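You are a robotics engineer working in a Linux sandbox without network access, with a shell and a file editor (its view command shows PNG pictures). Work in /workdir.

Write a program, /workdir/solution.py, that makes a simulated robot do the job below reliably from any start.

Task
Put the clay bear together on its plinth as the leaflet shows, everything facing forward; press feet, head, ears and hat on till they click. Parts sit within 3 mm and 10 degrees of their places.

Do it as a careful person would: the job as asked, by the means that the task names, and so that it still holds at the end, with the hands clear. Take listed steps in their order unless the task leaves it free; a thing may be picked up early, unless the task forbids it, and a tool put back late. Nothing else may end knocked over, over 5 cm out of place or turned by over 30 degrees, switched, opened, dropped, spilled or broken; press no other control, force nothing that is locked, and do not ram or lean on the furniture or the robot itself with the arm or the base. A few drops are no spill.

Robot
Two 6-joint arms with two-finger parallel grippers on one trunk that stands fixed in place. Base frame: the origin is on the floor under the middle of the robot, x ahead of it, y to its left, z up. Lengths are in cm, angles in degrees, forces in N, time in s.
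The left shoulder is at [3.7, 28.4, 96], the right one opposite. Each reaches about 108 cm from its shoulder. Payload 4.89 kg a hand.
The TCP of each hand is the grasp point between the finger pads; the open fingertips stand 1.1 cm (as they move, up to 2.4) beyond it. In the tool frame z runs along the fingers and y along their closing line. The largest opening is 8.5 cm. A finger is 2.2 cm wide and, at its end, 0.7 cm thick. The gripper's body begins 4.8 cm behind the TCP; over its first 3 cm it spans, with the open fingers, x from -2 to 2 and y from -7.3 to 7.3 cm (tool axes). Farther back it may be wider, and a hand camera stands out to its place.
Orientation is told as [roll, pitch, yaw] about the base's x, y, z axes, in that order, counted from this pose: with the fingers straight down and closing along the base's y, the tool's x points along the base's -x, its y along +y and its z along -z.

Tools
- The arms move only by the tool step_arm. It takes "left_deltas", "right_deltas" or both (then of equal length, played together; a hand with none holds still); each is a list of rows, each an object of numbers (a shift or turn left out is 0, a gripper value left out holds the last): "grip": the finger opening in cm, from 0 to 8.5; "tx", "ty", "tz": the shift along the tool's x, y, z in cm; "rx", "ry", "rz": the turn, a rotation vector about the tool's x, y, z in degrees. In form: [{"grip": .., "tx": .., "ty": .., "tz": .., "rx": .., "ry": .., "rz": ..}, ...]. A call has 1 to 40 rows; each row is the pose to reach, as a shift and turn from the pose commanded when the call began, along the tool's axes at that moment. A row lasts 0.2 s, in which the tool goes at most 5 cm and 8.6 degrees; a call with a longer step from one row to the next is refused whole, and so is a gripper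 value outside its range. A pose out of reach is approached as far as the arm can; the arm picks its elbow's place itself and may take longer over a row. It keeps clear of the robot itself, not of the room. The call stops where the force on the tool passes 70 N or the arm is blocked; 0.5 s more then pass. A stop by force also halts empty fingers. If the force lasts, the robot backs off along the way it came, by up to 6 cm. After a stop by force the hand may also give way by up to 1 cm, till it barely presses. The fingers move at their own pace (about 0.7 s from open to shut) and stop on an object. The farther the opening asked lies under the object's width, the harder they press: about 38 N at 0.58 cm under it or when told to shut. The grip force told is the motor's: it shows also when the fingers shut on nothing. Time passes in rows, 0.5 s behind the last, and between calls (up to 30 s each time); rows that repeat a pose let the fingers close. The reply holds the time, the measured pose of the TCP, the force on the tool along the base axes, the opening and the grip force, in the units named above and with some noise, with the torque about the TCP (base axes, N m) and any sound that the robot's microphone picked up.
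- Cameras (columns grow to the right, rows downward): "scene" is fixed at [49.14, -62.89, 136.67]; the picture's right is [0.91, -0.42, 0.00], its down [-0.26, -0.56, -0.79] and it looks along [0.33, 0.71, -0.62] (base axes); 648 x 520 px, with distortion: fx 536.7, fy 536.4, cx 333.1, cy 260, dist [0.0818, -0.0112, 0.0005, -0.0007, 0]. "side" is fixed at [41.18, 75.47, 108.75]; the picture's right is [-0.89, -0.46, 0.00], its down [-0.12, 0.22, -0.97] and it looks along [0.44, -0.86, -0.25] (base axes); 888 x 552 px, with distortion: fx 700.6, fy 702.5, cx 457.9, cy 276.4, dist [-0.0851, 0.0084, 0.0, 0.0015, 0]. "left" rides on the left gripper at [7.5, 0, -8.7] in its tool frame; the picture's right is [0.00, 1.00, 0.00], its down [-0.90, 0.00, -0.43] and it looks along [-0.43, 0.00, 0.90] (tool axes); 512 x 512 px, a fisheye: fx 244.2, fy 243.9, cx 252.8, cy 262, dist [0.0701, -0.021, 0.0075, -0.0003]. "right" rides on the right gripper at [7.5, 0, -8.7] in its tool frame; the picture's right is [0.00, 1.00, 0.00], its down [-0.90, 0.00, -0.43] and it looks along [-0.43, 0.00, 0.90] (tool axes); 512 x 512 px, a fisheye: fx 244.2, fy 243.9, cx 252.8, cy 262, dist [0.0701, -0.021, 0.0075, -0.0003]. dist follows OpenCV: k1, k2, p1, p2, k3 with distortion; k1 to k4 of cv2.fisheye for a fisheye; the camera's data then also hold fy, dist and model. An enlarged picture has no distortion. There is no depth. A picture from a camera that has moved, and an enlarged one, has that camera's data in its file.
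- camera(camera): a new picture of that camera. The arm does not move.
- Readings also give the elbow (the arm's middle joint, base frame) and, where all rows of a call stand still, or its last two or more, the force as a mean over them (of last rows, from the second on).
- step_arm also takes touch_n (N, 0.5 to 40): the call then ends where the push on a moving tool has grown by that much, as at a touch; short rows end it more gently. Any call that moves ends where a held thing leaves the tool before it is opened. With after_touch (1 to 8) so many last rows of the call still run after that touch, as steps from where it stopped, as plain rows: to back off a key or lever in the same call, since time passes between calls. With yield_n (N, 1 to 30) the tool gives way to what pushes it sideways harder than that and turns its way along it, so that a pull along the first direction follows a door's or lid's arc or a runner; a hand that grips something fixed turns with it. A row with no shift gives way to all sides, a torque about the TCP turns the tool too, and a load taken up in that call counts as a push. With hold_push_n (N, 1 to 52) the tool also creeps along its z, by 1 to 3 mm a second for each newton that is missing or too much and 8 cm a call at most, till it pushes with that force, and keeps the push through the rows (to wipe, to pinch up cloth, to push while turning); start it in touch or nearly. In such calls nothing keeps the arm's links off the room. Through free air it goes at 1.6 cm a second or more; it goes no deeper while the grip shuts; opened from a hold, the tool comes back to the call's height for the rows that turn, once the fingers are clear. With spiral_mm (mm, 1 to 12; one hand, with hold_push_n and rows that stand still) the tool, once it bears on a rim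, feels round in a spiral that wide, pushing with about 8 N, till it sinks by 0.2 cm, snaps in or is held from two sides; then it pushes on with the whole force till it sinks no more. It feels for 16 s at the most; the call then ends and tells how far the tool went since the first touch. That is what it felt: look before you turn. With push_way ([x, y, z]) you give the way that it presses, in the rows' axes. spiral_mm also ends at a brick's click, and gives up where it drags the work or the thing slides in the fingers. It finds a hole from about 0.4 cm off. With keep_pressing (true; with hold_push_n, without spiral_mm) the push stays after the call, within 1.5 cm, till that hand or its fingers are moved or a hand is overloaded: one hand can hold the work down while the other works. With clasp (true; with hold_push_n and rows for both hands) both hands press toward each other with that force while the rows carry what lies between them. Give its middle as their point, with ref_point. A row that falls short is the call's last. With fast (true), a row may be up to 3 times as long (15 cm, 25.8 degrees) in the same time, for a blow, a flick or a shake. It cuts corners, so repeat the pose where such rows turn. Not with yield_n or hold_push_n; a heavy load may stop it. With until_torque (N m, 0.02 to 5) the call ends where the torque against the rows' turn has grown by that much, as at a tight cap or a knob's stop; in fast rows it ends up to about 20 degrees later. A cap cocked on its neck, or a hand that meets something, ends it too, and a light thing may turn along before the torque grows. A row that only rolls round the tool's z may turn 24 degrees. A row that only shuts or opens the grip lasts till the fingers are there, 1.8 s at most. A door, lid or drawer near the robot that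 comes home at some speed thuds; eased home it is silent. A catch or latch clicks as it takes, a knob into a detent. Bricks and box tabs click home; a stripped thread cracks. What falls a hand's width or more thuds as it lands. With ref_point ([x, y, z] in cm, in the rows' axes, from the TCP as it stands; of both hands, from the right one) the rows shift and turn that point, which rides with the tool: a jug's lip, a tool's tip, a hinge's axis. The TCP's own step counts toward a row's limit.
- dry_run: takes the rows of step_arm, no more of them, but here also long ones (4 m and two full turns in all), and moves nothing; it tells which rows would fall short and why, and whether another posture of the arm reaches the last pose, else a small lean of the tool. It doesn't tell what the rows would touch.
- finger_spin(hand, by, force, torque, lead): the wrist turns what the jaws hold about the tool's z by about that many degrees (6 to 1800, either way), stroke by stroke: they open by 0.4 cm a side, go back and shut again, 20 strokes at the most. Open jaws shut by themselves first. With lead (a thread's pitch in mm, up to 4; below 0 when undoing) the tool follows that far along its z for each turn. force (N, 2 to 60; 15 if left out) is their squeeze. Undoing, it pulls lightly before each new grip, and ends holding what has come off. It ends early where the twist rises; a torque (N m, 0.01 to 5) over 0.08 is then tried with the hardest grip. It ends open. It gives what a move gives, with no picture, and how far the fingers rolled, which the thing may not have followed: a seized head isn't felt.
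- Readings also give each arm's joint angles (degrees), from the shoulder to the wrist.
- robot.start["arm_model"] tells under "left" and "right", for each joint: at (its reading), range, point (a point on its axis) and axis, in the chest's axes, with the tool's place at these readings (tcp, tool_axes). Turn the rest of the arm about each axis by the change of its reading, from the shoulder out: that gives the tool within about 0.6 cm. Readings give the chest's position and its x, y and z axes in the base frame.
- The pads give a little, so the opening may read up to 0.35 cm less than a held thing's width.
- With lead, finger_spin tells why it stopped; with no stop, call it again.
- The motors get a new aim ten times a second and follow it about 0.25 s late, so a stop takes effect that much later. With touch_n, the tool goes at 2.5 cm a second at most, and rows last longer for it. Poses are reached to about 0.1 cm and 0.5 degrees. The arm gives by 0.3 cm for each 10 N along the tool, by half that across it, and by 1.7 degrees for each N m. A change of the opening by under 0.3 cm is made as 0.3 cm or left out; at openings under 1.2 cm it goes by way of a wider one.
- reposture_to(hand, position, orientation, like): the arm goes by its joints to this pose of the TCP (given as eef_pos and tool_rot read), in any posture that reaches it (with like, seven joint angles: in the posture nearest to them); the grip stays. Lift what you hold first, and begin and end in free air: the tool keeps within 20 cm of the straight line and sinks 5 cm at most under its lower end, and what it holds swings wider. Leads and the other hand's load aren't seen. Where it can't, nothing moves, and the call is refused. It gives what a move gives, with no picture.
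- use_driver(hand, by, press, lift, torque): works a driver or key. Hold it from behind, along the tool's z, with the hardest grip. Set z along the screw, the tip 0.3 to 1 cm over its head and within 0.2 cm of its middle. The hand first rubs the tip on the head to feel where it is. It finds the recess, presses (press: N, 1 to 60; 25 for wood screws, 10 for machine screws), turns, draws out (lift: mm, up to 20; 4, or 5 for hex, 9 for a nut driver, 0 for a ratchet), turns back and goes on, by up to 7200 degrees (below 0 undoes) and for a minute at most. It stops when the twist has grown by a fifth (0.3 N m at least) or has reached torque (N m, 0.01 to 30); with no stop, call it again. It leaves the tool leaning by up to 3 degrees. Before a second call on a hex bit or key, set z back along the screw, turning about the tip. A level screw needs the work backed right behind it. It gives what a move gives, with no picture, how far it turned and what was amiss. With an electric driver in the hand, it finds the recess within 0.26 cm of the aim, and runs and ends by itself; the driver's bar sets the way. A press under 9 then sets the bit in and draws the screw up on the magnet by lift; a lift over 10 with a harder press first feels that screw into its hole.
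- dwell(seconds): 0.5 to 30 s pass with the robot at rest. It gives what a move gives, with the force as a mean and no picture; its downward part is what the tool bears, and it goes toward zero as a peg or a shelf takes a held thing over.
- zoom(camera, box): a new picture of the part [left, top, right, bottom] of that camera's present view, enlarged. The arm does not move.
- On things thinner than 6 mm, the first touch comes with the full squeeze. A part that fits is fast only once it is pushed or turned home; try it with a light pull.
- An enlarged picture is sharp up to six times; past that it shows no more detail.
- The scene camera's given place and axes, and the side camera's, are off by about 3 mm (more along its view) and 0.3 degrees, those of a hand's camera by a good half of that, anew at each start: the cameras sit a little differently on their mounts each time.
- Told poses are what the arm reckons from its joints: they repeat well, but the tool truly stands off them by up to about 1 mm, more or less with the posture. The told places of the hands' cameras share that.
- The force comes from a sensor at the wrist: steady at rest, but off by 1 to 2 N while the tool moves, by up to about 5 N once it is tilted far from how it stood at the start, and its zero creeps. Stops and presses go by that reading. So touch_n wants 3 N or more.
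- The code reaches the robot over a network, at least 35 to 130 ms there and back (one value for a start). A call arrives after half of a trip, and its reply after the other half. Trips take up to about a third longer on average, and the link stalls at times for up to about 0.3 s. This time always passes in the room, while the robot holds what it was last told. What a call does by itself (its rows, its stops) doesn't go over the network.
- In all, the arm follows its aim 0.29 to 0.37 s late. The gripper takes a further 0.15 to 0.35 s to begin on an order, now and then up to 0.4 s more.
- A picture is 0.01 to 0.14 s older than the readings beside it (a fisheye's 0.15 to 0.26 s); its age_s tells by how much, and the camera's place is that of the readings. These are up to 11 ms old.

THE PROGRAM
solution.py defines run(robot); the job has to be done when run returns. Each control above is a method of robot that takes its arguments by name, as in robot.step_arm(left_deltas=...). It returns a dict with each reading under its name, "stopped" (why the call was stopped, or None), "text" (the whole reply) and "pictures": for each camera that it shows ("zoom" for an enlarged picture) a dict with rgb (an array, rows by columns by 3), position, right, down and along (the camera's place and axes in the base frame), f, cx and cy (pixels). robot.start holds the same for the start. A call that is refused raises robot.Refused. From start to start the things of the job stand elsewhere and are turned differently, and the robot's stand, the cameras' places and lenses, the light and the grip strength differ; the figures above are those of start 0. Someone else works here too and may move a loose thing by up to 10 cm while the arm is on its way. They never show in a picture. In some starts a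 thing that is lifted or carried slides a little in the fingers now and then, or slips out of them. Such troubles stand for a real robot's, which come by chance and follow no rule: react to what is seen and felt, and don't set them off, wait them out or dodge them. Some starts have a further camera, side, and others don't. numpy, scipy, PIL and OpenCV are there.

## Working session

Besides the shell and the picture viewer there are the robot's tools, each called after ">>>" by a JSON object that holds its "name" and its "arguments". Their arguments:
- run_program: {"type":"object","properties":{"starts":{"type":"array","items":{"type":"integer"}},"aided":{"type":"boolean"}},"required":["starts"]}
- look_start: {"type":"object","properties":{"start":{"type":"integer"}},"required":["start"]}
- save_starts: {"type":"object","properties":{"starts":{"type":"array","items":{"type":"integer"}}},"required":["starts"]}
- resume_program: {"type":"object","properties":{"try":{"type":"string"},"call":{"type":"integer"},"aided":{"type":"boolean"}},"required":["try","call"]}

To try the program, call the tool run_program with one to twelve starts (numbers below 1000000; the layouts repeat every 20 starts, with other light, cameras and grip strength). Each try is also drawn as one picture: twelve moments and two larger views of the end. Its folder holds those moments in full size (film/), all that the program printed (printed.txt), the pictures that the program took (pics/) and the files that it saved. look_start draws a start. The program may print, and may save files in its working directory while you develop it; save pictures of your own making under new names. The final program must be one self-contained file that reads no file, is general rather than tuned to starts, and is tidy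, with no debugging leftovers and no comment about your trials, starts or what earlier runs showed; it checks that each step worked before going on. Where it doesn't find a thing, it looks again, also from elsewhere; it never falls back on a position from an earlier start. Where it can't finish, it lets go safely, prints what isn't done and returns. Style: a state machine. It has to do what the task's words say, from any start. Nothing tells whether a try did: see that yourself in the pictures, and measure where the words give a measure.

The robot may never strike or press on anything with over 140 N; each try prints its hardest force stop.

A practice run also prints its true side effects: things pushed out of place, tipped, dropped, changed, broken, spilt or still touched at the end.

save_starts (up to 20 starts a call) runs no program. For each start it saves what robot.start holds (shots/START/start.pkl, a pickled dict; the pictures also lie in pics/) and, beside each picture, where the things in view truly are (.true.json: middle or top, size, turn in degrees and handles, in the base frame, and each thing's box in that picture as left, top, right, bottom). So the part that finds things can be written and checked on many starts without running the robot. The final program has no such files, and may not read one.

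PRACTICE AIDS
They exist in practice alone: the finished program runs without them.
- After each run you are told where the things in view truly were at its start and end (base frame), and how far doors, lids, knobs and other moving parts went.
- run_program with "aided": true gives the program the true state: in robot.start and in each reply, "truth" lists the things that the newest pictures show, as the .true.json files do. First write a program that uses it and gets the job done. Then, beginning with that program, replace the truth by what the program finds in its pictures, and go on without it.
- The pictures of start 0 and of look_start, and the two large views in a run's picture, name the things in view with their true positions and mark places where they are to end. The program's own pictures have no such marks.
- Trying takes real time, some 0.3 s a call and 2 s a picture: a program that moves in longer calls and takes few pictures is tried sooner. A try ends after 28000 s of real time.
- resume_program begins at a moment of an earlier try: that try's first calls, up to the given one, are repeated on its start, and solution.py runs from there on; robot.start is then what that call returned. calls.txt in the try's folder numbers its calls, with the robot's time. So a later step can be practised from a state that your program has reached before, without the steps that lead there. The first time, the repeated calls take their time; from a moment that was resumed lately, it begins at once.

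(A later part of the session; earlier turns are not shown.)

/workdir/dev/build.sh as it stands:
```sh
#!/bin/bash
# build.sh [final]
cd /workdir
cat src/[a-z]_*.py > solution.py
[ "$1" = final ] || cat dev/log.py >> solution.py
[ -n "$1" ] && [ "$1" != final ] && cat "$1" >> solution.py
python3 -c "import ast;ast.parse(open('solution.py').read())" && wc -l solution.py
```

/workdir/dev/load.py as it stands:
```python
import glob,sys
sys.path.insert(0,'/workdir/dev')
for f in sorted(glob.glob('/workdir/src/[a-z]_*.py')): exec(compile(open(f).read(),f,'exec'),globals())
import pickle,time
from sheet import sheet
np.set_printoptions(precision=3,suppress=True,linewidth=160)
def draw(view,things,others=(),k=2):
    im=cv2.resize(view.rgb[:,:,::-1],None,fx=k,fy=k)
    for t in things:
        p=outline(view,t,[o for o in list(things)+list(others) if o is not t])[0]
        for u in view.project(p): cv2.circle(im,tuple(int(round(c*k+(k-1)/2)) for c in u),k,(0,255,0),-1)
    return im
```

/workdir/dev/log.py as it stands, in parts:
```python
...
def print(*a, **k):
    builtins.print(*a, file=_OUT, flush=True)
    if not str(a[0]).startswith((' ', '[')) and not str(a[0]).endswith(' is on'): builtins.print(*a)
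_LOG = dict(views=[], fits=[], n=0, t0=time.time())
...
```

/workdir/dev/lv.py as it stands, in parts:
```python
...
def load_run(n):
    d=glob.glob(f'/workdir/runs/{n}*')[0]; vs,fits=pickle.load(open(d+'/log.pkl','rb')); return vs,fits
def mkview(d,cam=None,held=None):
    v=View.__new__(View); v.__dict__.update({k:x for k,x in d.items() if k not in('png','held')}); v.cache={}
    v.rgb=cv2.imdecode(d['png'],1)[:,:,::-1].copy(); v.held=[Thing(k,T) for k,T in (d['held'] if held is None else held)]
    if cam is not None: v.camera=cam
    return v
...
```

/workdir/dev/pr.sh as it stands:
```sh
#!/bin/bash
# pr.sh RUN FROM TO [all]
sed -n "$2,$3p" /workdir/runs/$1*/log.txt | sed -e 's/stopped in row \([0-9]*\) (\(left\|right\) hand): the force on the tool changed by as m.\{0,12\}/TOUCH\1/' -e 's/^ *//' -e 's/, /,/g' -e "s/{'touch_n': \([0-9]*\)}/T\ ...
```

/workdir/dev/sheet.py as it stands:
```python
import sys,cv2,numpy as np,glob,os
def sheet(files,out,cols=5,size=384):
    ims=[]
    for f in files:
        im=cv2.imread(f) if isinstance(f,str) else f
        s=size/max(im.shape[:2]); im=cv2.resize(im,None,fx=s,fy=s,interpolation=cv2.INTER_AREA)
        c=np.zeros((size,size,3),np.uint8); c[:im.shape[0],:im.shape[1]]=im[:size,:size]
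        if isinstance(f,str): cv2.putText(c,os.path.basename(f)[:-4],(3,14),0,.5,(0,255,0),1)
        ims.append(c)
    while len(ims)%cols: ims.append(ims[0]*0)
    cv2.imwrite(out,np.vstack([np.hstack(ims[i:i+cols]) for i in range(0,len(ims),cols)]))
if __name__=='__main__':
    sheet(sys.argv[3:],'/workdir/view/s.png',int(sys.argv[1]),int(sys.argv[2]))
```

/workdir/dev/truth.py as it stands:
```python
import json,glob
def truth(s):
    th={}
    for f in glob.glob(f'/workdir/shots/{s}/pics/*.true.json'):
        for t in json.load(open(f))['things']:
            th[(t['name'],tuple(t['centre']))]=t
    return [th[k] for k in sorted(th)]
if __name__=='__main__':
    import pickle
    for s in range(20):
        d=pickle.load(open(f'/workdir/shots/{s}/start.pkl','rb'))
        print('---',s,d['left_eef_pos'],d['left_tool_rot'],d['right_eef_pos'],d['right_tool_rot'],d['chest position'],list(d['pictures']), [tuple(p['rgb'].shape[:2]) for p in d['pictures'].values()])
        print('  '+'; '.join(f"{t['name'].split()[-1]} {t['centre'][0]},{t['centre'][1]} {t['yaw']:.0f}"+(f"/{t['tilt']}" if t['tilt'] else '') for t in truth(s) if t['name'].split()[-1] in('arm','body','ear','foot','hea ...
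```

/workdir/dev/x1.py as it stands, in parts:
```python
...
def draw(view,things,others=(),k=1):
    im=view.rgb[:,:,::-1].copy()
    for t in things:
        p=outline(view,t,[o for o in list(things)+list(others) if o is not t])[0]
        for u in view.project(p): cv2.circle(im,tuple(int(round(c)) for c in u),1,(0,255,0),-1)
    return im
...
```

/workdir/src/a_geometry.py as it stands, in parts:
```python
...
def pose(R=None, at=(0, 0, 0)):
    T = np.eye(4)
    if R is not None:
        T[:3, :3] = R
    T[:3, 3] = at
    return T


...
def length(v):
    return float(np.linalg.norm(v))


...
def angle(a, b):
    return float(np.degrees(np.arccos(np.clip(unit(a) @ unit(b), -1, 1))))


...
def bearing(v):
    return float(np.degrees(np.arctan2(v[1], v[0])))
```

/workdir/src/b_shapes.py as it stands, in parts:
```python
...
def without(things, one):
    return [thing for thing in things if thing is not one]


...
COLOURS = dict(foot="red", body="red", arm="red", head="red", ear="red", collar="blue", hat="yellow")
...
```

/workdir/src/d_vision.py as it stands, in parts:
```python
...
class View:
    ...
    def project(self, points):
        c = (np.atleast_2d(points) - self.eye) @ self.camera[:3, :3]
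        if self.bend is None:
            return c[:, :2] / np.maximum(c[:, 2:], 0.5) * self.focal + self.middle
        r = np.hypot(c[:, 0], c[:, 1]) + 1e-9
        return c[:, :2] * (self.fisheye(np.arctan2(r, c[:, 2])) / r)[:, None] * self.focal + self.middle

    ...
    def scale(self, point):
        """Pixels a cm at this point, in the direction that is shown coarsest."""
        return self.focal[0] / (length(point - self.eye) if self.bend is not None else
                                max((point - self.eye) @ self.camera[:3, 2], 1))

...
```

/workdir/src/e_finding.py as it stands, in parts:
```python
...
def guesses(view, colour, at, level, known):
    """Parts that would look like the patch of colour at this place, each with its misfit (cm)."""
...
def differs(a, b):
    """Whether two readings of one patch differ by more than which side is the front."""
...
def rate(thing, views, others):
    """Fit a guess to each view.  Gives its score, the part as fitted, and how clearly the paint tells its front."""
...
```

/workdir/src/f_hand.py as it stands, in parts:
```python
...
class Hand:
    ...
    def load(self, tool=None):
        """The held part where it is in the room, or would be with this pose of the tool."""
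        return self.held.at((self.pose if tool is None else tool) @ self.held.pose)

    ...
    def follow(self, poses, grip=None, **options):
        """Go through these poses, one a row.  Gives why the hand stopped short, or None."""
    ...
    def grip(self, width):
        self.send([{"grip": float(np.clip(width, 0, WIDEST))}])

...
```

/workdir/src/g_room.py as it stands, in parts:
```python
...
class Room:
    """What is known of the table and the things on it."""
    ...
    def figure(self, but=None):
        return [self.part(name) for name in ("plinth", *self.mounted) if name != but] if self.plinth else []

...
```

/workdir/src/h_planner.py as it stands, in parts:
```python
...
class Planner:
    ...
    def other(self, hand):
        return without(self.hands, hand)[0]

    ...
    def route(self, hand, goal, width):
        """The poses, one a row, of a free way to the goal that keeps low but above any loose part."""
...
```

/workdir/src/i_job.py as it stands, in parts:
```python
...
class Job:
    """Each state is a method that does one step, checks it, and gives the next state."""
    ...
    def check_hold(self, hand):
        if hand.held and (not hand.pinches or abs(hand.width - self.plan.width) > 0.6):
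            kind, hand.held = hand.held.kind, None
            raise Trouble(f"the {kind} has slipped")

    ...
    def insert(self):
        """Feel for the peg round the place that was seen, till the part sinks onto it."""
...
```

View /workdir/view/s.png

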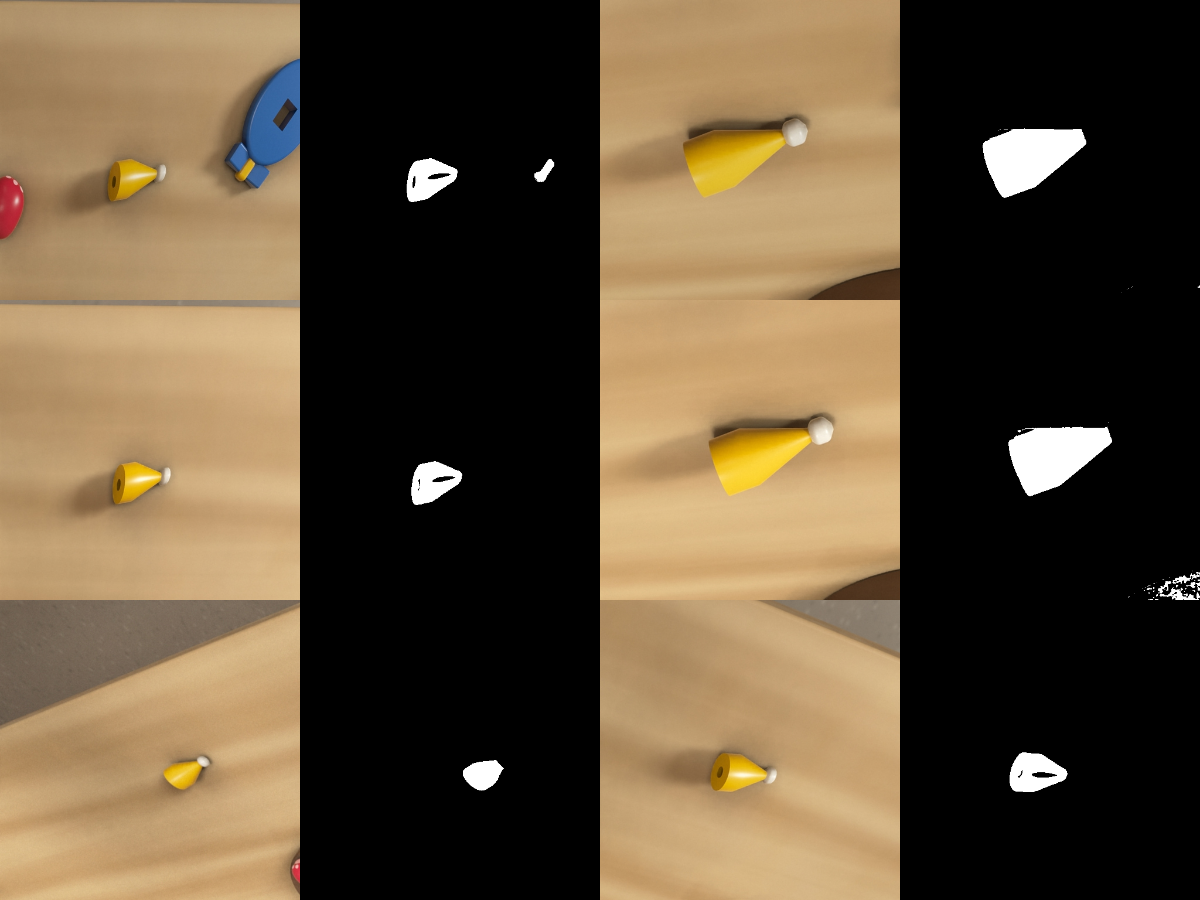

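```bash
cd /workdir; cat > dev/h1.py <<'EOF'
exec(open('/workdir/dev/lv.py').read())
V,Fs=load_run('012_start21')
lev=[l for l in open('/workdir/runs/012_start21/log.txt') if 'level' in l]; print(lev)
level=float(lev[0].split()[1])
ims=[]
print([t for t in V[120]['truth'] if 'hat' in t['name']])
for i in (119,120,125,126):
    v=mkview(V[i]); at=np.array([51.5,-10.2,74.4])
    G=guesses(v,'yellow',at,level,[])
    for m,t in G[:4]:
        s,f,_=rate(t,[v],[]); print(i,round(m,3),t.centre,t.pose[:3,2],'->',round(s,2),f.centre,f.pose[:3,2])
    s,f,_=rate(G[0][1],[v],[])
    im=draw(v,[f],k=1); c=v.project(f.centre)[0].astype(int); r=int(v.scale(f.centre)*3); ims.append(cv2.resize(im[c[1]-r:c[1]+r,c[0]-r:c[0]+r],(400,400)))
cv2.imwrite('/workdir/view/s.png',np.hstack(ims))
EOF
python3 dev/h1.py
```

```text
["  level 73.392 ['[0.14, 0.11, -0.11] r[0.1, -0.0, 0.0]', '[0.13, -0.03, 0.21] r[0.0, -0.1, -0.3]']\n"]
[{'name': 'party hat', 'centre': [51.4, -9.3, 74.2], 'size': [1.8, 1.8, 3.7], 'yaw': 150.0, 'tilt': 102, 'foot_top_z': [72.7, 75.7]}]
119 0.063 [51.355 -9.431 74.292] [-0.174  0.985  0.   ] -> 0.27 [51.355 -9.37  74.292] [-0.14   0.99  -0.006]
119 0.07 [51.346 -9.357 74.107] [-0.17   0.963 -0.208] -> 0.74 [51.365 -9.301 74.106] [-0.124  0.97  -0.211]
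119 0.319 [ 51.691 -10.683  74.292] [ 0.174 -0.985  0.   ] -> 0.0 [ 51.691 -10.683  74.292] [ 0.174 -0.985  0.   ]
119 0.335 [ 51.55  -10.669  74.107] [-0.    -0.978 -0.208] -> 0.08 [ 51.55  -10.669  74.107] [-0.    -0.978 -0.208]
120 0.05 [51.462 -9.388 74.107] [-0.085  0.974 -0.208] -> 0.9 [51.469 -9.352 74.113] [-0.119  0.971 -0.208]
120 0.068 [51.282 -9.347 74.292] [-0.259  0.966  0.   ] -> 0.3 [51.233 -9.291 74.297] [-0.337  0.941 -0.007]
120 0.273 [ 51.894 -10.545  74.292] [ 0.574 -0.819  0.   ] -> 0.0 [ 51.894 -10.545  74.292] [ 0.574 -0.819  0.   ]
120 0.274 [ 51.79  -10.607  74.107] [ 0.413 -0.887 -0.208] -> 0.08 [ 51.79  -10.607  74.107] [ 0.413 -0.887 -0.208]
125 0.086 [51.512 -9.528 74.107] [-0.085  0.974 -0.208] -> 0.38 [51.451 -9.386 74.107] [-0.131  0.97  -0.205]
125 0.133 [51.487 -9.374 74.292] [-0.087  0.996  0.   ] -> 0.26 [51.396 -9.374 74.294] [-0.165  0.986 -0.016]
125 0.22 [ 51.489 -11.072  74.292] [-0. -1.  0.] -> 0.0 [ 51.489 -11.072  74.292] [-0. -1.  0.]
125 0.229 [ 51.48  -10.104  75.247] [0. 0. 1.] -> 0.0 [ 51.48  -10.104  75.247] [0. 0. 1.]
126 0.048 [51.392 -9.444 74.292] [-0.174  0.985  0.   ] -> 0.23 [51.402 -9.376 74.292] [-0.184  0.983 -0.002]
126 0.057 [51.394 -9.362 74.107] [-0.17   0.963 -0.208] -> 0.76 [51.437 -9.3   74.107] [-0.119  0.971 -0.207]
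126 0.262 [ 51.612 -10.729  74.292] [ 0.087 -0.996  0.   ] -> 0.0 [ 51.612 -10.729  74.292] [ 0.087 -0.996  0.   ]
126 0.281 [ 51.679 -10.634  74.107] [ 0.17  -0.963 -0.208] -> 0.08 [ 51.679 -10.634  74.107] [ 0.17  -0.963 -0.208]
```

View /workdir/view/s.png

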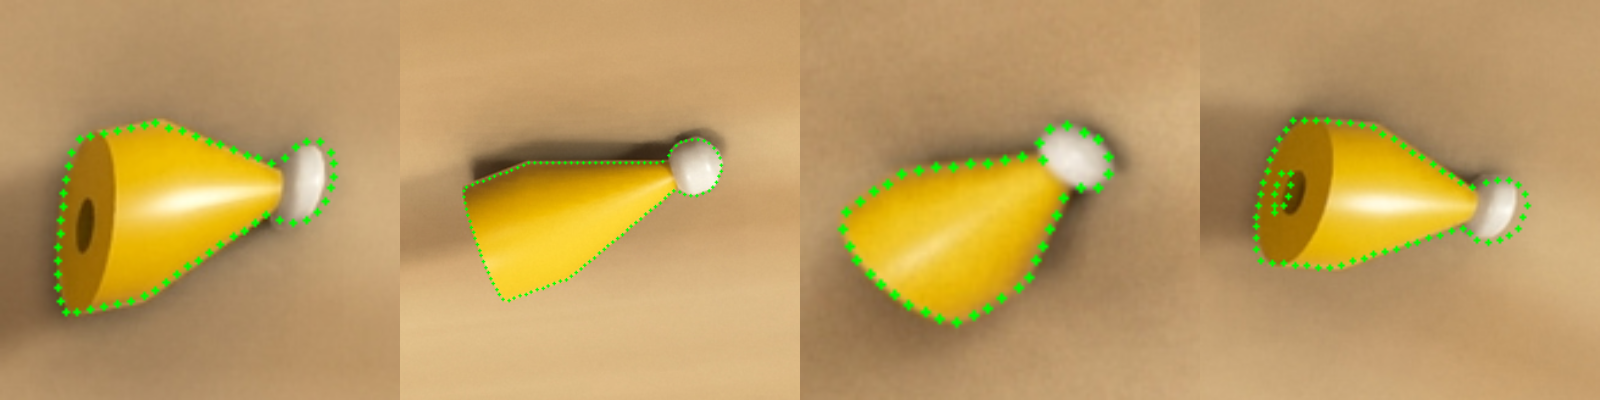

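```bash
cd /workdir; python3 - <<'EOF'
import sys; sys.path.insert(0,'/workdir/dev'); from ed import F
from truth import truth
print([t['tilt'] for s in range(20) for t in truth(s) if 'hat' in t['name']])
F('e').rep("""            if misfit < min(found[0][0] + 0.06, 0.35) and all(differs(thing, other) for other in options):
""","""            if misfit < min(found[0][0] + 0.06, 0.35) and \\
                    all(differs(thing, other) or angle(thing.pose[2, :3], other.pose[2, :3]) > 5 for other in options):
""")
F('g').rep("""        self.ground = []  # places that are known to be table
""","""        self.ground = []  # places that are known to be table
        self.berth = 1.3  # how far the hands keep from the leaflets
""").rep("""        for things, margin in ((self.figure(but), 0.08), (without(self.loose, but), 0.4), (self.leaflets, 1.3)):
""","""        for things, margin in ((self.figure(but), 0.08), (without(self.loose, but), 0.4), (self.leaflets, self.berth)):
""")
F('i').rep("""        if not self.plan:
            self.room.loose""","""        if not self.plan:
            self.room.berth /= 2
            self.room.loose""")
EOF
cat > dev/drop.py <<'EOF'


# ===== practice only: let some parts fall half way through their carry
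_travel = Job.travel
def _dtravel(self, hand, goal, width=None, then=()):
    if 'drops' not in _LOG:
        rng = np.random.default_rng(int(abs(sum(self.robot.start['left_eef_pos'])) * 100))
        _LOG['drops'] = list(rng.permutation(list(COLOURS))[:4]); _LOG['rng'] = rng; print('drops', [str(k) for k in _LOG['drops']])
    if hand.held and hand.held.kind in _LOG['drops']:
        _LOG['drops'].remove(hand.held.kind)
        way = self.planner.route(hand, goal, hand.width)
        if way:
            n = int(len(way) * _LOG['rng'].uniform(0.15, 0.8)) + 1
            hand.follow(way[:n]); c = hand.load().centre; hand.grip(hand.width + 1.5); hand.grip(0)
            print('dropped', hand.held.kind, np.round(c, 1).tolist()); self.check_hold(hand)
    return _travel(self, hand, goal, width, then)
Job.travel = _dtravel
EOF
dev/build.sh dev/drop.py
```

```text
[102, 102, 102, 102, 102, 102, 102, 102, 102, 102, 102, 102, 102, 102, 102, 102, 102, 102, 102, 102]
2267 solution.py
```

>>> {"name": "run_program", "arguments": {"starts": [30,31,32,33,45], "aided": true}}

```text
start 30: the program ran to its end; ended at 783 s after 387 calls; force stops 0; side effects: none; picture: runs/013_start30/film.png
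truly, at the start (base frame, cm): bear body middle [63.6, 10.3, 76.3], turned -19.0 degrees; bear arm middle [90.1, 18.6, 75.5], turned 40.0 degrees; bear arm middle [74.4, 19.3, 75.5], turned 6.0 degrees; bow collar middle [69.0, -29.1, 74.0], turned 144.0 degrees; bear foot middle [54.7, 11.1, 74.5], turned -49.0 degrees; bear foot middle [72.3, 8.2, 74.5], turned 17.0 degrees; bear head middle [65.6, -16.5, 76.1], turned -111.0 degrees; bear ear middle [61.7, -24.9, 74.2], turned 145.0 degrees; bear ear middle [58.6, 0.6, 74.2], turned 157.0 degrees; party hat middle [78.8, -43.9, 74.2], turned 134.0 degrees; heart blank middle [59.7, -47.0, 73.9], turned -90.0 degrees; round plinth middle [71.8, -4.0, 78.7], turned -90.0 degrees; anvil pad middle [71.3, -51.0, 74.1], turned -90.0 degrees; bear blank middle [59.9, -55.0, 73.9], turned -90.0 degrees; leaflet middle [91.7, -12.2, 86.8], turned -84.0 degrees
truly, at the end (base frame, cm): bear body middle [72.2, -3.9, 78.1], turned -89.0 degrees; bear arm middle [72.3, -7.4, 78.5], turned -89.0 degrees; bear arm middle [72.2, -0.4, 78.5], turned 90.0 degrees; bow collar middle [71.9, -3.9, 81.3], turned 91.0 degrees; bear foot middle [67.9, -1.8, 76.3], turned -90.0 degrees; bear foot middle [68.0, -6.2, 76.3], turned -90.0 degrees; bear head middle [72.3, -3.9, 84.4], turned -89.0 degrees; bear ear middle [72.3, -5.9, 87.4], turned 91.0 degrees; bear ear middle [72.2, -1.7, 87.4], turned -88.0 degrees; party hat middle [72.3, -3.8, 88.2], turned -83.0 degrees; heart blank middle [59.7, -47.0, 73.9], turned -90.0 degrees; bear blank middle [59.9, -55.0, 73.9], turned -90.0 degrees; star blank middle [60.0, -63.0, 73.9], turned -90.0 degrees; anvil pad middle [71.3, -51.0, 74.1], turned -90.0 degrees
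drops ['collar', 'arm', 'head', 'ear']
dropped arm [72.2, 7.6, 83.4]
align: the arm has slipped
dropped collar [74.8, -10.5, 84.8]
align: the collar has slipped
dropped head [72.0, -10.2, 87.7]
align: the head has slipped
dropped ear [69.4, -24.6, 78.7]
set_down: the ear has slipped
The bear is put together.
END troubles 4 mounted 10 real 978

start 31: the program ran to its end; ended at 813 s after 396 calls; force stops 0; side effects: none; picture: runs/013_start31/film.png
truly, at the start (base frame, cm): bear body middle [72.5, 24.7, 76.3], turned 111.0 degrees; bear arm middle [55.9, 16.2, 75.5], turned 98.0 degrees; bear arm middle [71.8, 33.7, 75.5], turned -90.0 degrees; bow collar middle [69.3, -11.9, 74.0], turned -105.0 degrees; bear foot middle [76.7, -5.5, 74.5], turned 0.0 degrees; bear foot middle [83.4, 36.0, 74.5], turned -149.0 degrees; bear head middle [60.6, -16.8, 76.1], turned -178.0 degrees; bear ear middle [63.0, 19.1, 74.2], turned -174.0 degrees; bear ear middle [80.9, -5.7, 74.2], turned 174.0 degrees; party hat middle [57.0, 9.0, 74.2], turned -124.0 degrees; heart blank middle [59.7, -32.0, 73.9], turned -90.0 degrees; bear blank middle [59.9, -40.0, 73.9], turned -90.0 degrees; anvil pad middle [71.3, -36.0, 74.1], turned -90.0 degrees; round plinth middle [71.8, 11.0, 78.7], turned -90.0 degrees
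truly, at the end (base frame, cm): bear body middle [72.2, 11.0, 78.1], turned -91.0 degrees; bear arm middle [72.2, 14.5, 78.5], turned -91.0 degrees; bear arm middle [72.2, 7.5, 78.5], turned 89.0 degrees; bow collar middle [71.8, 11.0, 81.3], turned -90.0 degrees; bear foot middle [67.9, 13.2, 76.3], turned -90.0 degrees; bear foot middle [67.9, 8.8, 76.3], turned -91.0 degrees; bear head middle [72.2, 11.0, 84.4], turned -90.0 degrees; bear ear middle [72.2, 9.0, 87.4], turned -91.0 degrees; bear ear middle [72.2, 13.2, 87.4], turned -90.0 degrees; party hat middle [72.2, 11.1, 88.2], turned 40.0 degrees; bear blank middle [59.9, -40.0, 73.9], turned -90.0 degrees; star blank middle [60.0, -48.0, 73.9], turned -90.0 degrees; heart blank middle [59.7, -32.0, 73.9], turned -90.0 degrees; anvil pad middle [71.3, -36.0, 74.1], turned -90.0 degrees
drops ['arm', 'hat', 'head', 'body']
dropped body [72.8, 7.6, 91.3]
align: the body has slipped
approach: the body is no longer as it lay
choose: no way to take the body
dropped arm [62.5, 13.0, 83.5]
align: the arm has slipped
dropped head [62.6, -13.9, 83.9]
align: the head has slipped
dropped hat [59.6, 6.3, 82.0]
set_down: the hat has slipped
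The bear is put together.
END troubles 6 mounted 10 real 988

start 32: the program ran to its end; ended at 440 s after 278 calls; force stops 0; side effects: none; picture: runs/013_start32/film.png
truly, at the start (base frame, cm): bear body middle [74.0, 13.4, 76.3], turned -46.0 degrees; bear arm middle [56.4, 0.6, 75.5], turned 128.0 degrees; bear arm middle [72.1, 4.0, 75.5], turned -160.0 degrees; bow collar middle [72.6, -26.0, 74.0], turned -136.0 degrees; bear foot middle [61.2, 1.5, 74.5], turned -93.0 degrees; bear foot middle [59.5, -10.4, 74.5], turned -19.0 degrees; bear head middle [55.2, -26.0, 76.1], turned -160.0 degrees; bear ear middle [66.6, -43.5, 74.2], turned -117.0 degrees; bear ear middle [54.3, -13.7, 74.2], turned -143.0 degrees; party hat middle [63.8, -19.4, 74.2], turned 148.0 degrees; heart blank middle [59.7, -52.0, 73.9], turned -90.0 degrees; anvil pad middle [71.3, -56.0, 74.1], turned -90.0 degrees; bear blank middle [59.9, -60.0, 73.9], turned -90.0 degrees; round plinth middle [71.8, -9.0, 78.7], turned -90.0 degrees
truly, at the end (base frame, cm): bear body middle [89.0, 17.7, 75.9], turned -73.0 degrees; bear arm middle [56.4, 0.6, 75.5], turned 128.0 degrees; bear arm middle [72.1, 4.0, 75.5], turned -160.0 degrees; bow collar middle [72.6, -26.0, 74.0], turned -136.0 degrees; bear foot middle [67.9, -11.2, 76.3], turned -90.0 degrees; bear foot middle [67.9, -6.8, 76.3], turned -89.0 degrees; bear head middle [55.2, -26.0, 76.1], turned -160.0 degrees; bear ear middle [66.6, -43.5, 74.2], turned -117.0 degrees; bear ear middle [54.3, -13.7, 74.2], turned -143.0 degrees; party hat middle [63.8, -19.4, 74.2], turned 148.0 degrees; heart blank middle [59.7, -52.0, 73.9], turned -90.0 degrees; bear blank middle [59.9, -60.0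, 73.9], turned -90.0 degrees
drops ['arm', 'head', 'hat', 'ear']
align: the body has slipped
choose: no body in sight
choose: no body in sight
choose: no body in sight
choose: no body in sight
choose: no body in sight
choose: no body in sight
choose: no body in sight
choose: no body in sight
choose: no body in sight
choose: no body in sight
choose: no body in sight
choose: no body in sight
choose: no body in sight
choose: no body in sight
choose: no body in sight
choose: no body in sight
Not done: the body is not on; the left arm is not on; the right arm is not on; the collar is not on; the head is not on; the left ear is not on; the right ear is not on; the hat is not on
END troubles 17 mounted 2 real 483

start 33: the program ran to its end; ended at 922 s after 513 calls; force stops 0; side effects: none; picture: runs/013_start33/film.png
truly, at the start (base frame, cm): bear body middle [78.1, 22.0, 76.3], turned 58.0 degrees; bear arm middle [64.8, 31.7, 75.5], turned 29.0 degrees; bear arm middle [89.7, 29.4, 75.5], turned 23.0 degrees; bow collar middle [61.1, -24.2, 74.0], turned 154.0 degrees; bear foot middle [56.8, 10.8, 74.5], turned 94.0 degrees; bear foot middle [75.0, 38.2, 74.5], turned 146.0 degrees; bear head middle [59.9, -0.6, 76.1], turned 179.0 degrees; bear ear middle [83.3, 3.5, 74.2], turned 155.0 degrees; bear ear middle [66.8, -16.5, 74.2], turned -22.0 degrees; party hat middle [80.4, -6.6, 74.2], turned 101.0 degrees; heart blank middle [59.7, -37.0, 73.9], turned -90.0 degrees; round plinth middle [71.8, 6.0, 78.7], turned -90.0 degrees; bear blank middle [59.9, -45.0, 73.9], turned -90.0 degrees; anvil pad middle [71.3, -41.0, 74.1], turned -90.0 degrees
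truly, at the end (base frame, cm): bear body middle [72.3, 5.9, 78.1], turned -90.0 degrees; bear arm middle [72.3, 9.4, 78.5], turned -90.0 degrees; bear arm middle [72.3, 2.4, 78.5], turned 90.0 degrees; bow collar middle [71.9, 6.0, 81.3], turned -90.0 degrees; bear foot middle [68.0, 8.2, 76.3], turned -90.0 degrees; bear foot middle [68.0, 3.8, 76.3], turned -90.0 degrees; bear head middle [72.3, 6.0, 84.4], turned -89.0 degrees; bear ear middle [72.4, 3.9, 87.4], turned -89.0 degrees; bear ear middle [72.3, 8.1, 87.4], turned -89.0 degrees; party hat middle [72.3, 6.0, 88.2], turned -80.0 degrees; bear blank middle [59.9, -45.0, 73.9], turned -90.0 degrees; heart blank middle [59.7, -37.0, 73.9], turned -90.0 degrees; star blank middle [60.0, -53.0, 73.9], turned -90.0 degrees; anvil pad middle [71.3, -41.0, 74.1], turned -90.0 degrees
drops ['head', 'arm', 'body', 'foot']
dropped foot [76.2, 32.3, 82.7]
align: the foot has slipped
dropped body [76.0, 9.4, 88.4]
align: the body has slipped
choose: no body in sight
choose: no body in sight
dropped arm [69.0, 11.3, 87.1]
align: the arm has slipped
dropped head [66.6, 23.6, 83.0]
set_down: the head has slipped
The bear is put together.
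END troubles 6 mounted 10 real 1117

start 45: the program ran to its end; ended at 782 s after 419 calls; force stops 0; side effects: figure hat on the floor; picture: runs/013_start45/film.png
truly, at the start (base frame, cm): bear body middle [66.6, -1.9, 76.3], turned 119.0 degrees; bear arm middle [82.6, 32.0, 75.5], turned 74.0 degrees; bear arm middle [71.4, 14.5, 75.5], turned 28.0 degrees; bow collar middle [93.5, 15.8, 74.0], turned 8.0 degrees; bear foot middle [66.2, 27.2, 74.5], turned 11.0 degrees; bear foot middle [77.8, 20.3, 74.5], turned 31.0 degrees; bear head middle [82.3, -15.9, 76.1], turned 169.0 degrees; bear ear middle [93.2, -1.9, 74.2], turned -78.0 degrees; bear ear middle [68.0, -17.1, 74.2], turned 69.0 degrees; party hat middle [83.8, -6.1, 74.2], turned -94.0 degrees; heart blank middle [69.7, -37.0, 73.9], turned -90.0 degrees; bear blank middle [69.9, -45.0, 73.9], turned -90.0 degrees; anvil pad middle [81.3, -41.0, 74.1], turned -90.0 degrees; round plinth middle [81.8, 6.0, 78.7], turned -90.0 degrees; star blank middle [70.0, -53.0, 73.9], turned -90.0 degrees
truly, at the end (base frame, cm): bear body middle [82.2, 5.9, 78.1], turned -90.0 degrees; bear arm middle [82.2, 2.3, 78.5], turned -91.0 degrees; bear arm middle [82.2, 9.4, 78.5], turned 90.0 degrees; bow collar middle [81.8, 5.9, 81.3], turned -90.0 degrees; bear foot middle [78.0, 8.1, 76.3], turned -90.0 degrees; bear foot middle [77.9, 3.7, 76.3], turned -90.0 degrees; bear head middle [82.3, 5.9, 84.4], turned -91.0 degrees; bear ear middle [82.3, 8.1, 87.4], turned -89.0 degrees; bear ear middle [82.2, 3.9, 87.4], turned -90.0 degrees; party hat middle [-4.0, 68.6, 0.7], turned -177.0 degrees; bear blank middle [69.9, -45.0, 73.9], turned -90.0 degrees; heart blank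 middle [69.7, -37.0, 73.9], turned -90.0 degrees; star blank middle [70.0, -53.0, 73.9], turned -90.0 degrees
drops ['hat', 'collar', 'head', 'body']
dropped body [68.3, -1.9, 83.7]
align: the body has slipped
dropped collar [89.3, 11.9, 84.1]
align: the collar has slipped
dropped head [84.4, -6.5, 85.7]
align: the head has slipped
choose: no hat in sight
choose: no hat in sight
choose: no hat in sight
choose: no hat in sight
choose: no hat in sight
choose: no hat in sight
choose: no hat in sight
choose: no hat in sight
choose: no hat in sight
choose: no hat in sight
choose: no hat in sight
choose: no hat in sight
choose: no hat in sight
choose: no hat in sight
Not done: the hat is not on
END troubles 17 mounted 9 real 957
```

```bash
cd /workdir; n=$(grep -n "the body has slipped" runs/013_start32/log.txt | head -1 | cut -d: -f1); dev/pr.sh 013_start32 $((n-12)) $((n+50)) all; echo; n=$(grep -n "no hat in sight" runs/013_start45/log.txt | head -1 | cut -d: -f1); grep -n "yellow\|hat" runs/013_start45/log.txt | head -20 | cut -c1-150
```

```text
[approach]
r 27  p=[44.07,-41.97,108.08] F=[-.1,.2,-1.0] w=8.47 sq=.0  
l 27  p=[73.95,13.46,83.84] F=[.1,.4,.3] w=5.84 sq=.1  
#46 approach body v[42] a=.50 d=[.05,-.08,0] r=[0,0,.2] yaw -45.6 ERR [-.01,-.08,-.09] y-46t0
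[grasp]
l 15 T4 p=[73.99,13.28,77.9] F=[.2,0,.8] w=5.84 sq=.1  
l 1  p=[73.99,13.27,77.92] F=[-.2,-.1,3.4] w=4.79 sq=37.9  
#47 grasp body v[43] a=.60 d=[0,-.04,0] r=[0,0,-.1] yaw -45.7 ERR [-.01,-.01,-.09] y-46t0
#48 grasp body v[43] a=.57 d=[0,-.04,0] r=[0,0,-.1] yaw -45.8 ERR [-.01,-.01,-.09] y-46t0
l 6  p=[73.96,13.26,80.79] F=[.3,0,-1.4] w=4.51 sq=37.2  
[align]
l 21  p=[75.9,6.24,87.31] F=[.3,.3,0] w=.1 sq=2.2 stopped in row 7 (left hand): the held thing left the tool; the commanded p 
align: the body has slipped
[recover]
l 1  p=[75.9,6.22,87.31] F=[.5,.6,-.1] w=1.08 sq=.1  
l 11 T8 p=[75.91,6.22,91.37] F=[.5,.2,-.7] w=1.08 sq=.0  
[survey]
l 12  p=[61.99,20.02,105.99] F=[1.3,.1,.2] w=8.5 sq=.1  
r 16  p=[62.01,-20.02,105.95] F=[-.3,-.5,-1.1] w=8.47 sq=.1  
#49 find_figure plinth v[44,45] a=.62 d=[-.29,-.06,-.04] r=[0,0,0] yaw -.0 ERR [-.09,-.06,-.17] y-90t0
#52 fit_figure plinth v[46,47] a=.64 d=[.08,.09,-.04] r=[0,0,-.2] yaw -90.0 ERR [-.01,.03,-.18] y-90t0
#53 fit_figure plinth v[46,47] a=.64 d=[.08,.09,-.04] r=[0,0,6.0] yaw -90.0 ERR [-.01,.03,-.18] y-90t0
#54 fit_figure plinth v[46,47] a=.65 d=[.08,.09,-.04] r=[0,0,-6.0] yaw -90.0 ERR [-.01,.03,-.18] y-90t0
#55 fit_figure plinth v[46,47] a=.37 d=[.05,.07,-.01] r=[0,0,.4] yaw -71.6 ERR [-.04,.01,-.15] y-90t0
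#56 fit_figure plinth v[46,47] a=.34 d=[.05,.08,-.03] r=[0,0,3.3] yaw -104.7 ERR [-.04,.02,-.16] y-90t0
#57 fit_figure plinth v[46,47] a=.40 d=[.05,.08,-.02] r=[0,0,-.8] yaw 83.2 ERR [-.04,.02,-.16] y-90t0
#58 fit_figure plinth v[46,47] a=.36 d=[.05,.08,-.03] r=[0,0,-3.1] yaw -9.1 ERR [-.04,.02,-.16] y-90t0
#59 find_leaflets leaflet v[44,45] a=.63 d=[.35,-.07,.14] r=[0,0,1.6] yaw -84.4 ERR [-2.62,-.29,-.02] y-85t0
#60 find_leaflets leaflet v[44,45] a=.35 d=[.75,.42,.02] r=[0,0,-.1] yaw -90.1 ERR [32.8,35.72,-.14] y-85t0
identify red [90.2,17.6,74.4] v[48,49] -> None
[examine]
r 16  p=[44.02,-42.01,108.03] F=[-.6,0,-1.1] w=8.47 sq=.0  
l 13  p=[83.81,18.81,86.35] F=[1.4,.1,.6] w=8.5 sq=.0  
identify red [90.2,17.6,74.4] v[48,49,50] -> None
[examine]
[choose]
choose: no body in sight
[recover]
[survey]
l 16  p=[51.96,24.0,105.93] F=[1.9,.2,.3] w=8.5 sq=.0  
r 11  p=[51.95,-23.96,106.03] F=[-1.1,-.3,-1.1] w=8.47 sq=.0  
#61 find_figure plinth v[51,52] a=.64 d=[-.32,-.08,-.04] r=[0,0,0] yaw -.0 ERR [-.12,-.08,-.18] y-90t0
#64 fit_figure plinth v[53,54] a=.62 d=[.07,.12,-.04] r=[0,0,0] yaw -89.9 ERR [-.05,.04,-.18] y-90t0
#65 fit_figure plinth v[53,54] a=.62 d=[.07,.12,-.04] r=[0,0,-5.9] yaw -89.9 ERR [-.05,.04,-.18] y-90t0
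#66 fit_figure plinth v[53,54] a=.62 d=[.07,.12,-.04] r=[0,0,8.1] yaw -89.9 ERR [-.05,.04,-.18] y-90t0
#67 fit_figure plinth v[53,54] a=.35 d=[.02,.08,-.02] r=[0,0,-2.0] yaw -74.0 ERR [-.1,0,-.16] y-90t0
#68 fit_figure plinth v[53,54] a=.22 d=[.01,.17,-.02] r=[0,0,-1.3] yaw -111.3 ERR [-.11,.09,-.16] y-90t0
#69 fit_figure plinth v[53,54] a=.35 d=[.04,.11,-.05] r=[0,0,-2.9] yaw -2.9 ERR [-.08,.03,-.18] y-90t0
#70 fit_figure plinth v[53,54] a=.32 d=[.03,.1,-.03] r=[0,0,.9] yaw -51.1 ERR [-.09,.02,-.17] y-90t0
#71 find_leaflets leaflet v[51,52] a=.64 d=[.45,-.11,.13] r=[0,0,1.6] yaw -84.4 
#72 find_leaflets leaflet v[51,52] a=.58 d=[.56,-.07,.01] r=[0,0,.4] yaw -89.6 
identify red [90.6,17.3,74.4] v[55] -> None
[examine]
r 11  p=[44.06,-42.05,108.0] F=[-.6,.3,-1.1] w=8.47 sq=.1  
l 17  p=[84.17,18.47,86.19] F=[1.1,.4,.4] w=8.5 sq=.1  
identify red [90.6,17.3,74.4] v[55,56] -> None
[examine]
[choose]
choose: no body in sight
[recover]
[survey]
l 12  p=[71.96,24.01,106.03] F=[.7,-.1,0] w=8.5 sq=.1  
r 18  p=[72.0,-23.96,105.95] F=[.2,-.3,-.2] w=8.47 sq=.1  

2:drops ['hat', 'collar', 'head', 'body']
17:    identify yellow [83.2, -5.7, 74.4] v[15, 16] -> ('hat', True, [84.2, -6.4, 74.2], [0.0, 1.0, 0.2], -131)
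574:choose: no hat in sight
593:choose: no hat in sight
608:    identify yellow [75.1, 7.8, 74.4] v[139, 140] -> None
609:    identify yellow [75.3, 4.2, 74.4] v[141, 142] -> None
613:    identify yellow [75.3, 4.2, 74.4] v[141, 142, 143] -> None
616:    identify yellow [75.1, 7.8, 74.4] v[139, 140, 144] -> None
619:choose: no hat in sight
636:choose: no hat in sight
653:choose: no hat in sight
670:choose: no hat in sight
687:choose: no hat in sight
704:choose: no hat in sight
719:    identify yellow [76.3, 9.5, 74.4] v[168, 169] -> None
723:    identify yellow [76.3, 9.5, 74.4] v[168, 169, 170] -> None
726:choose: no hat in sight
741:    identify yellow [75.0, 6.8, 74.4] v[175, 176] -> None
745:    identify yellow [75.0, 6.8, 74.4] v[175, 176, 177] -> None
748:choose: no hat in sight
```

View /workdir/runs/013_start32/film.png

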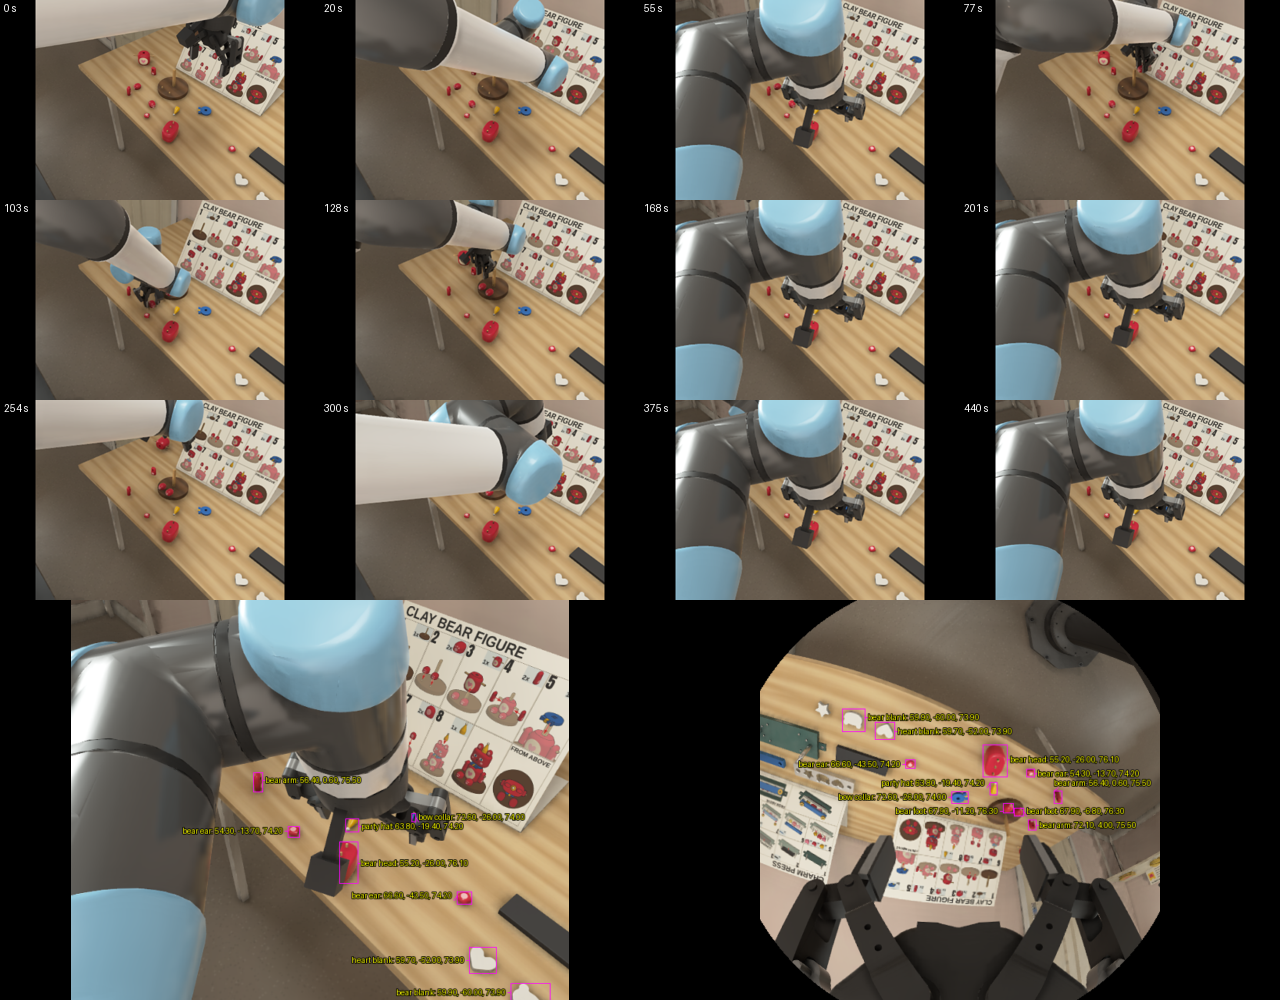

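```bash
cd /workdir; cat > dev/h1.py <<'EOF'
exec(open('/workdir/dev/lv.py').read())
run=sys.argv[1]; colour=sys.argv[2]; at=np.array(eval(sys.argv[3]),float); ids=eval(sys.argv[4])
V,Fs=load_run(run)
level=float([l for l in open(glob.glob(f'/workdir/runs/{run}*')[0]+'/log.txt') if ' level' in l][0].split()[1])
ims=[]
print([t for t in V[ids[-1]]['truth'] if length(np.subtract(t['centre'],at))<5])
for i in ids:
    v=mkview(V[i])
    G=guesses(v,colour,at,level,[])
    R=[(rate(t,[v],[]),m,t) for m,t in G[:6]]
    for (s,f,_),m,t in R[:4]: print(i,round(m,3),t.kind,t.centre,-t.pose[2,:3],'->',round(s,2),f.centre,round(bearing(f.pose[:3,0])))
    f=max(R,key=lambda r:r[0][0])[0][1]
    ims.append(cv2.resize(draw(v,[f],k=1),(400,400)))
cv2.imwrite('/workdir/view/s.png',np.hstack(ims))
EOF
python3 dev/h1.py 013_start32 red "(90.2,17.6,74.4)" "(48,49,50,56)"; grep -n "no body in sight" -B14 runs/013_start33/log.txt | grep -v "fit_figure\|rows" | cut -c1-150;  dev/pr.sh 013_start45 1 600 | grep -n "dropped head" 
```

```text
[{'name': 'bear body', 'centre': [89.0, 17.7, 75.9], 'size': [9.6, 4.8, 5.6], 'yaw': -73.0, 'tilt': 90, 'foot_top_z': [72.7, 79.1]}]
48 0.058 body [88.981 17.786 75.814] [-0. -1. -0.] -> 0.17 [88.942 17.838 75.813] -73
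48 0.067 body [88.968 17.798 75.814] [-0.  1. -0.] -> 0.2 [88.961 17.829 75.814] -74
48 0.081 body [89.141 17.846 75.814] [-0. -1. -0.] -> 0.15 [89.106 17.889 75.816] 107
48 0.082 body [89.148 17.84  75.814] [-0.  1. -0.] -> 0.08 [89.154 17.874 75.814] 109
49 0.055 body [89.058 17.853 75.814] [-0.  1. -0.] -> 0.23 [89.097 17.876 75.809] 107
49 0.061 body [88.89  17.786 75.814] [-0. -1. -0.] -> 0.25 [88.943 17.8   75.813] -72
49 0.064 body [88.893 17.792 75.814] [-0.  1. -0.] -> 0.25 [88.94  17.806 75.813] -72
49 0.065 body [89.053 17.851 75.814] [-0. -1. -0.] -> 0.22 [89.096 17.876 75.811] 107
50 0.089 body [89.032 17.745 75.814] [-0. -1. -0.] -> 0.24 [88.977 17.78  75.807] -73
50 0.089 body [89.023 17.758 75.814] [-0.  1. -0.] -> 0.21 [89.01  17.769 75.806] -72
50 0.108 body [89.194 17.801 75.814] [-0.  1. -0.] -> 0.15 [89.105 17.789 75.81 ] 108
50 0.113 body [89.19  17.802 75.814] [-0. -1. -0.] -> 0.12 [89.127 17.801 75.812] 109
56 0.098 body [89.032 17.732 75.814] [-0. -1. -0.] -> 0.2 [89.029 17.751 75.806] -72
56 0.1 body [89.023 17.746 75.814] [-0.  1. -0.] -> 0.23 [89.007 17.755 75.806] -72
56 0.119 body [89.195 17.787 75.814] [-0.  1. -0.] -> 0.11 [89.125 17.782 75.811] 108
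56 0.123 body [89.193 17.786 75.814] [-0. -1. -0.] -> 0.13 [89.103 17.775 75.806] 108
294-    identify red [78.6, 8.7, 76.1] v[107, 119, 120] -> ('head', False, [77.8, 9.0, 76.9], [1.0, -0.0, -0.0], 63)
295-[examine] real 301s
297-    identify red [77.8, 9.0, 76.9] v[119, 120, 121] -> ('head', False, [77.2, 9.2, 76.9], [1.0, 0.0, 0.0], 25)
298-[examine] real 306s
301-    identify yellow [80.4, -7.4, 74.4] v[94, 95, 122] -> ('hat', False, [80.4, -6.6, 74.1], [-0.0, 1.0, 0.2], 11)
302-[examine] real 315s
304-    identify yellow [80.4, -6.6, 74.1] v[95, 122, 123] -> ('hat', True, [80.4, -6.6, 74.1], [-0.0, 1.0, 0.2], 12)
305-[examine] real 318s
306-[choose] real 318s
307:choose: no body in sight
--
326-    identify yellow [80.5, -0.0, 74.4] v[133, 134] -> ('hat', True, [80.4, -6.6, 74.1], [-0.0, 1.0, 0.2], 12)
327-    identify red [80.6, 15.1, 74.4] v[135, 136] -> None
328-[examine] real 335s
331-    identify red [79.3, 7.8, 74.4] v[128, 129, 137] -> ('head', False, [77.1, 9.0, 76.9], [1.0, -0.0, -0.0], 64)
332-[examine] real 342s
334-    identify red [77.1, 9.0, 76.9] v[129, 137, 138] -> None
335-[examine] real 346s
337-    identify red [80.6, 15.1, 74.4] v[135, 136, 139] -> None
338-[examine] real 350s
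339-[choose] real 350s
340:choose: no body in sight
228:dropped head [84.4,-6.5,85.7]
```

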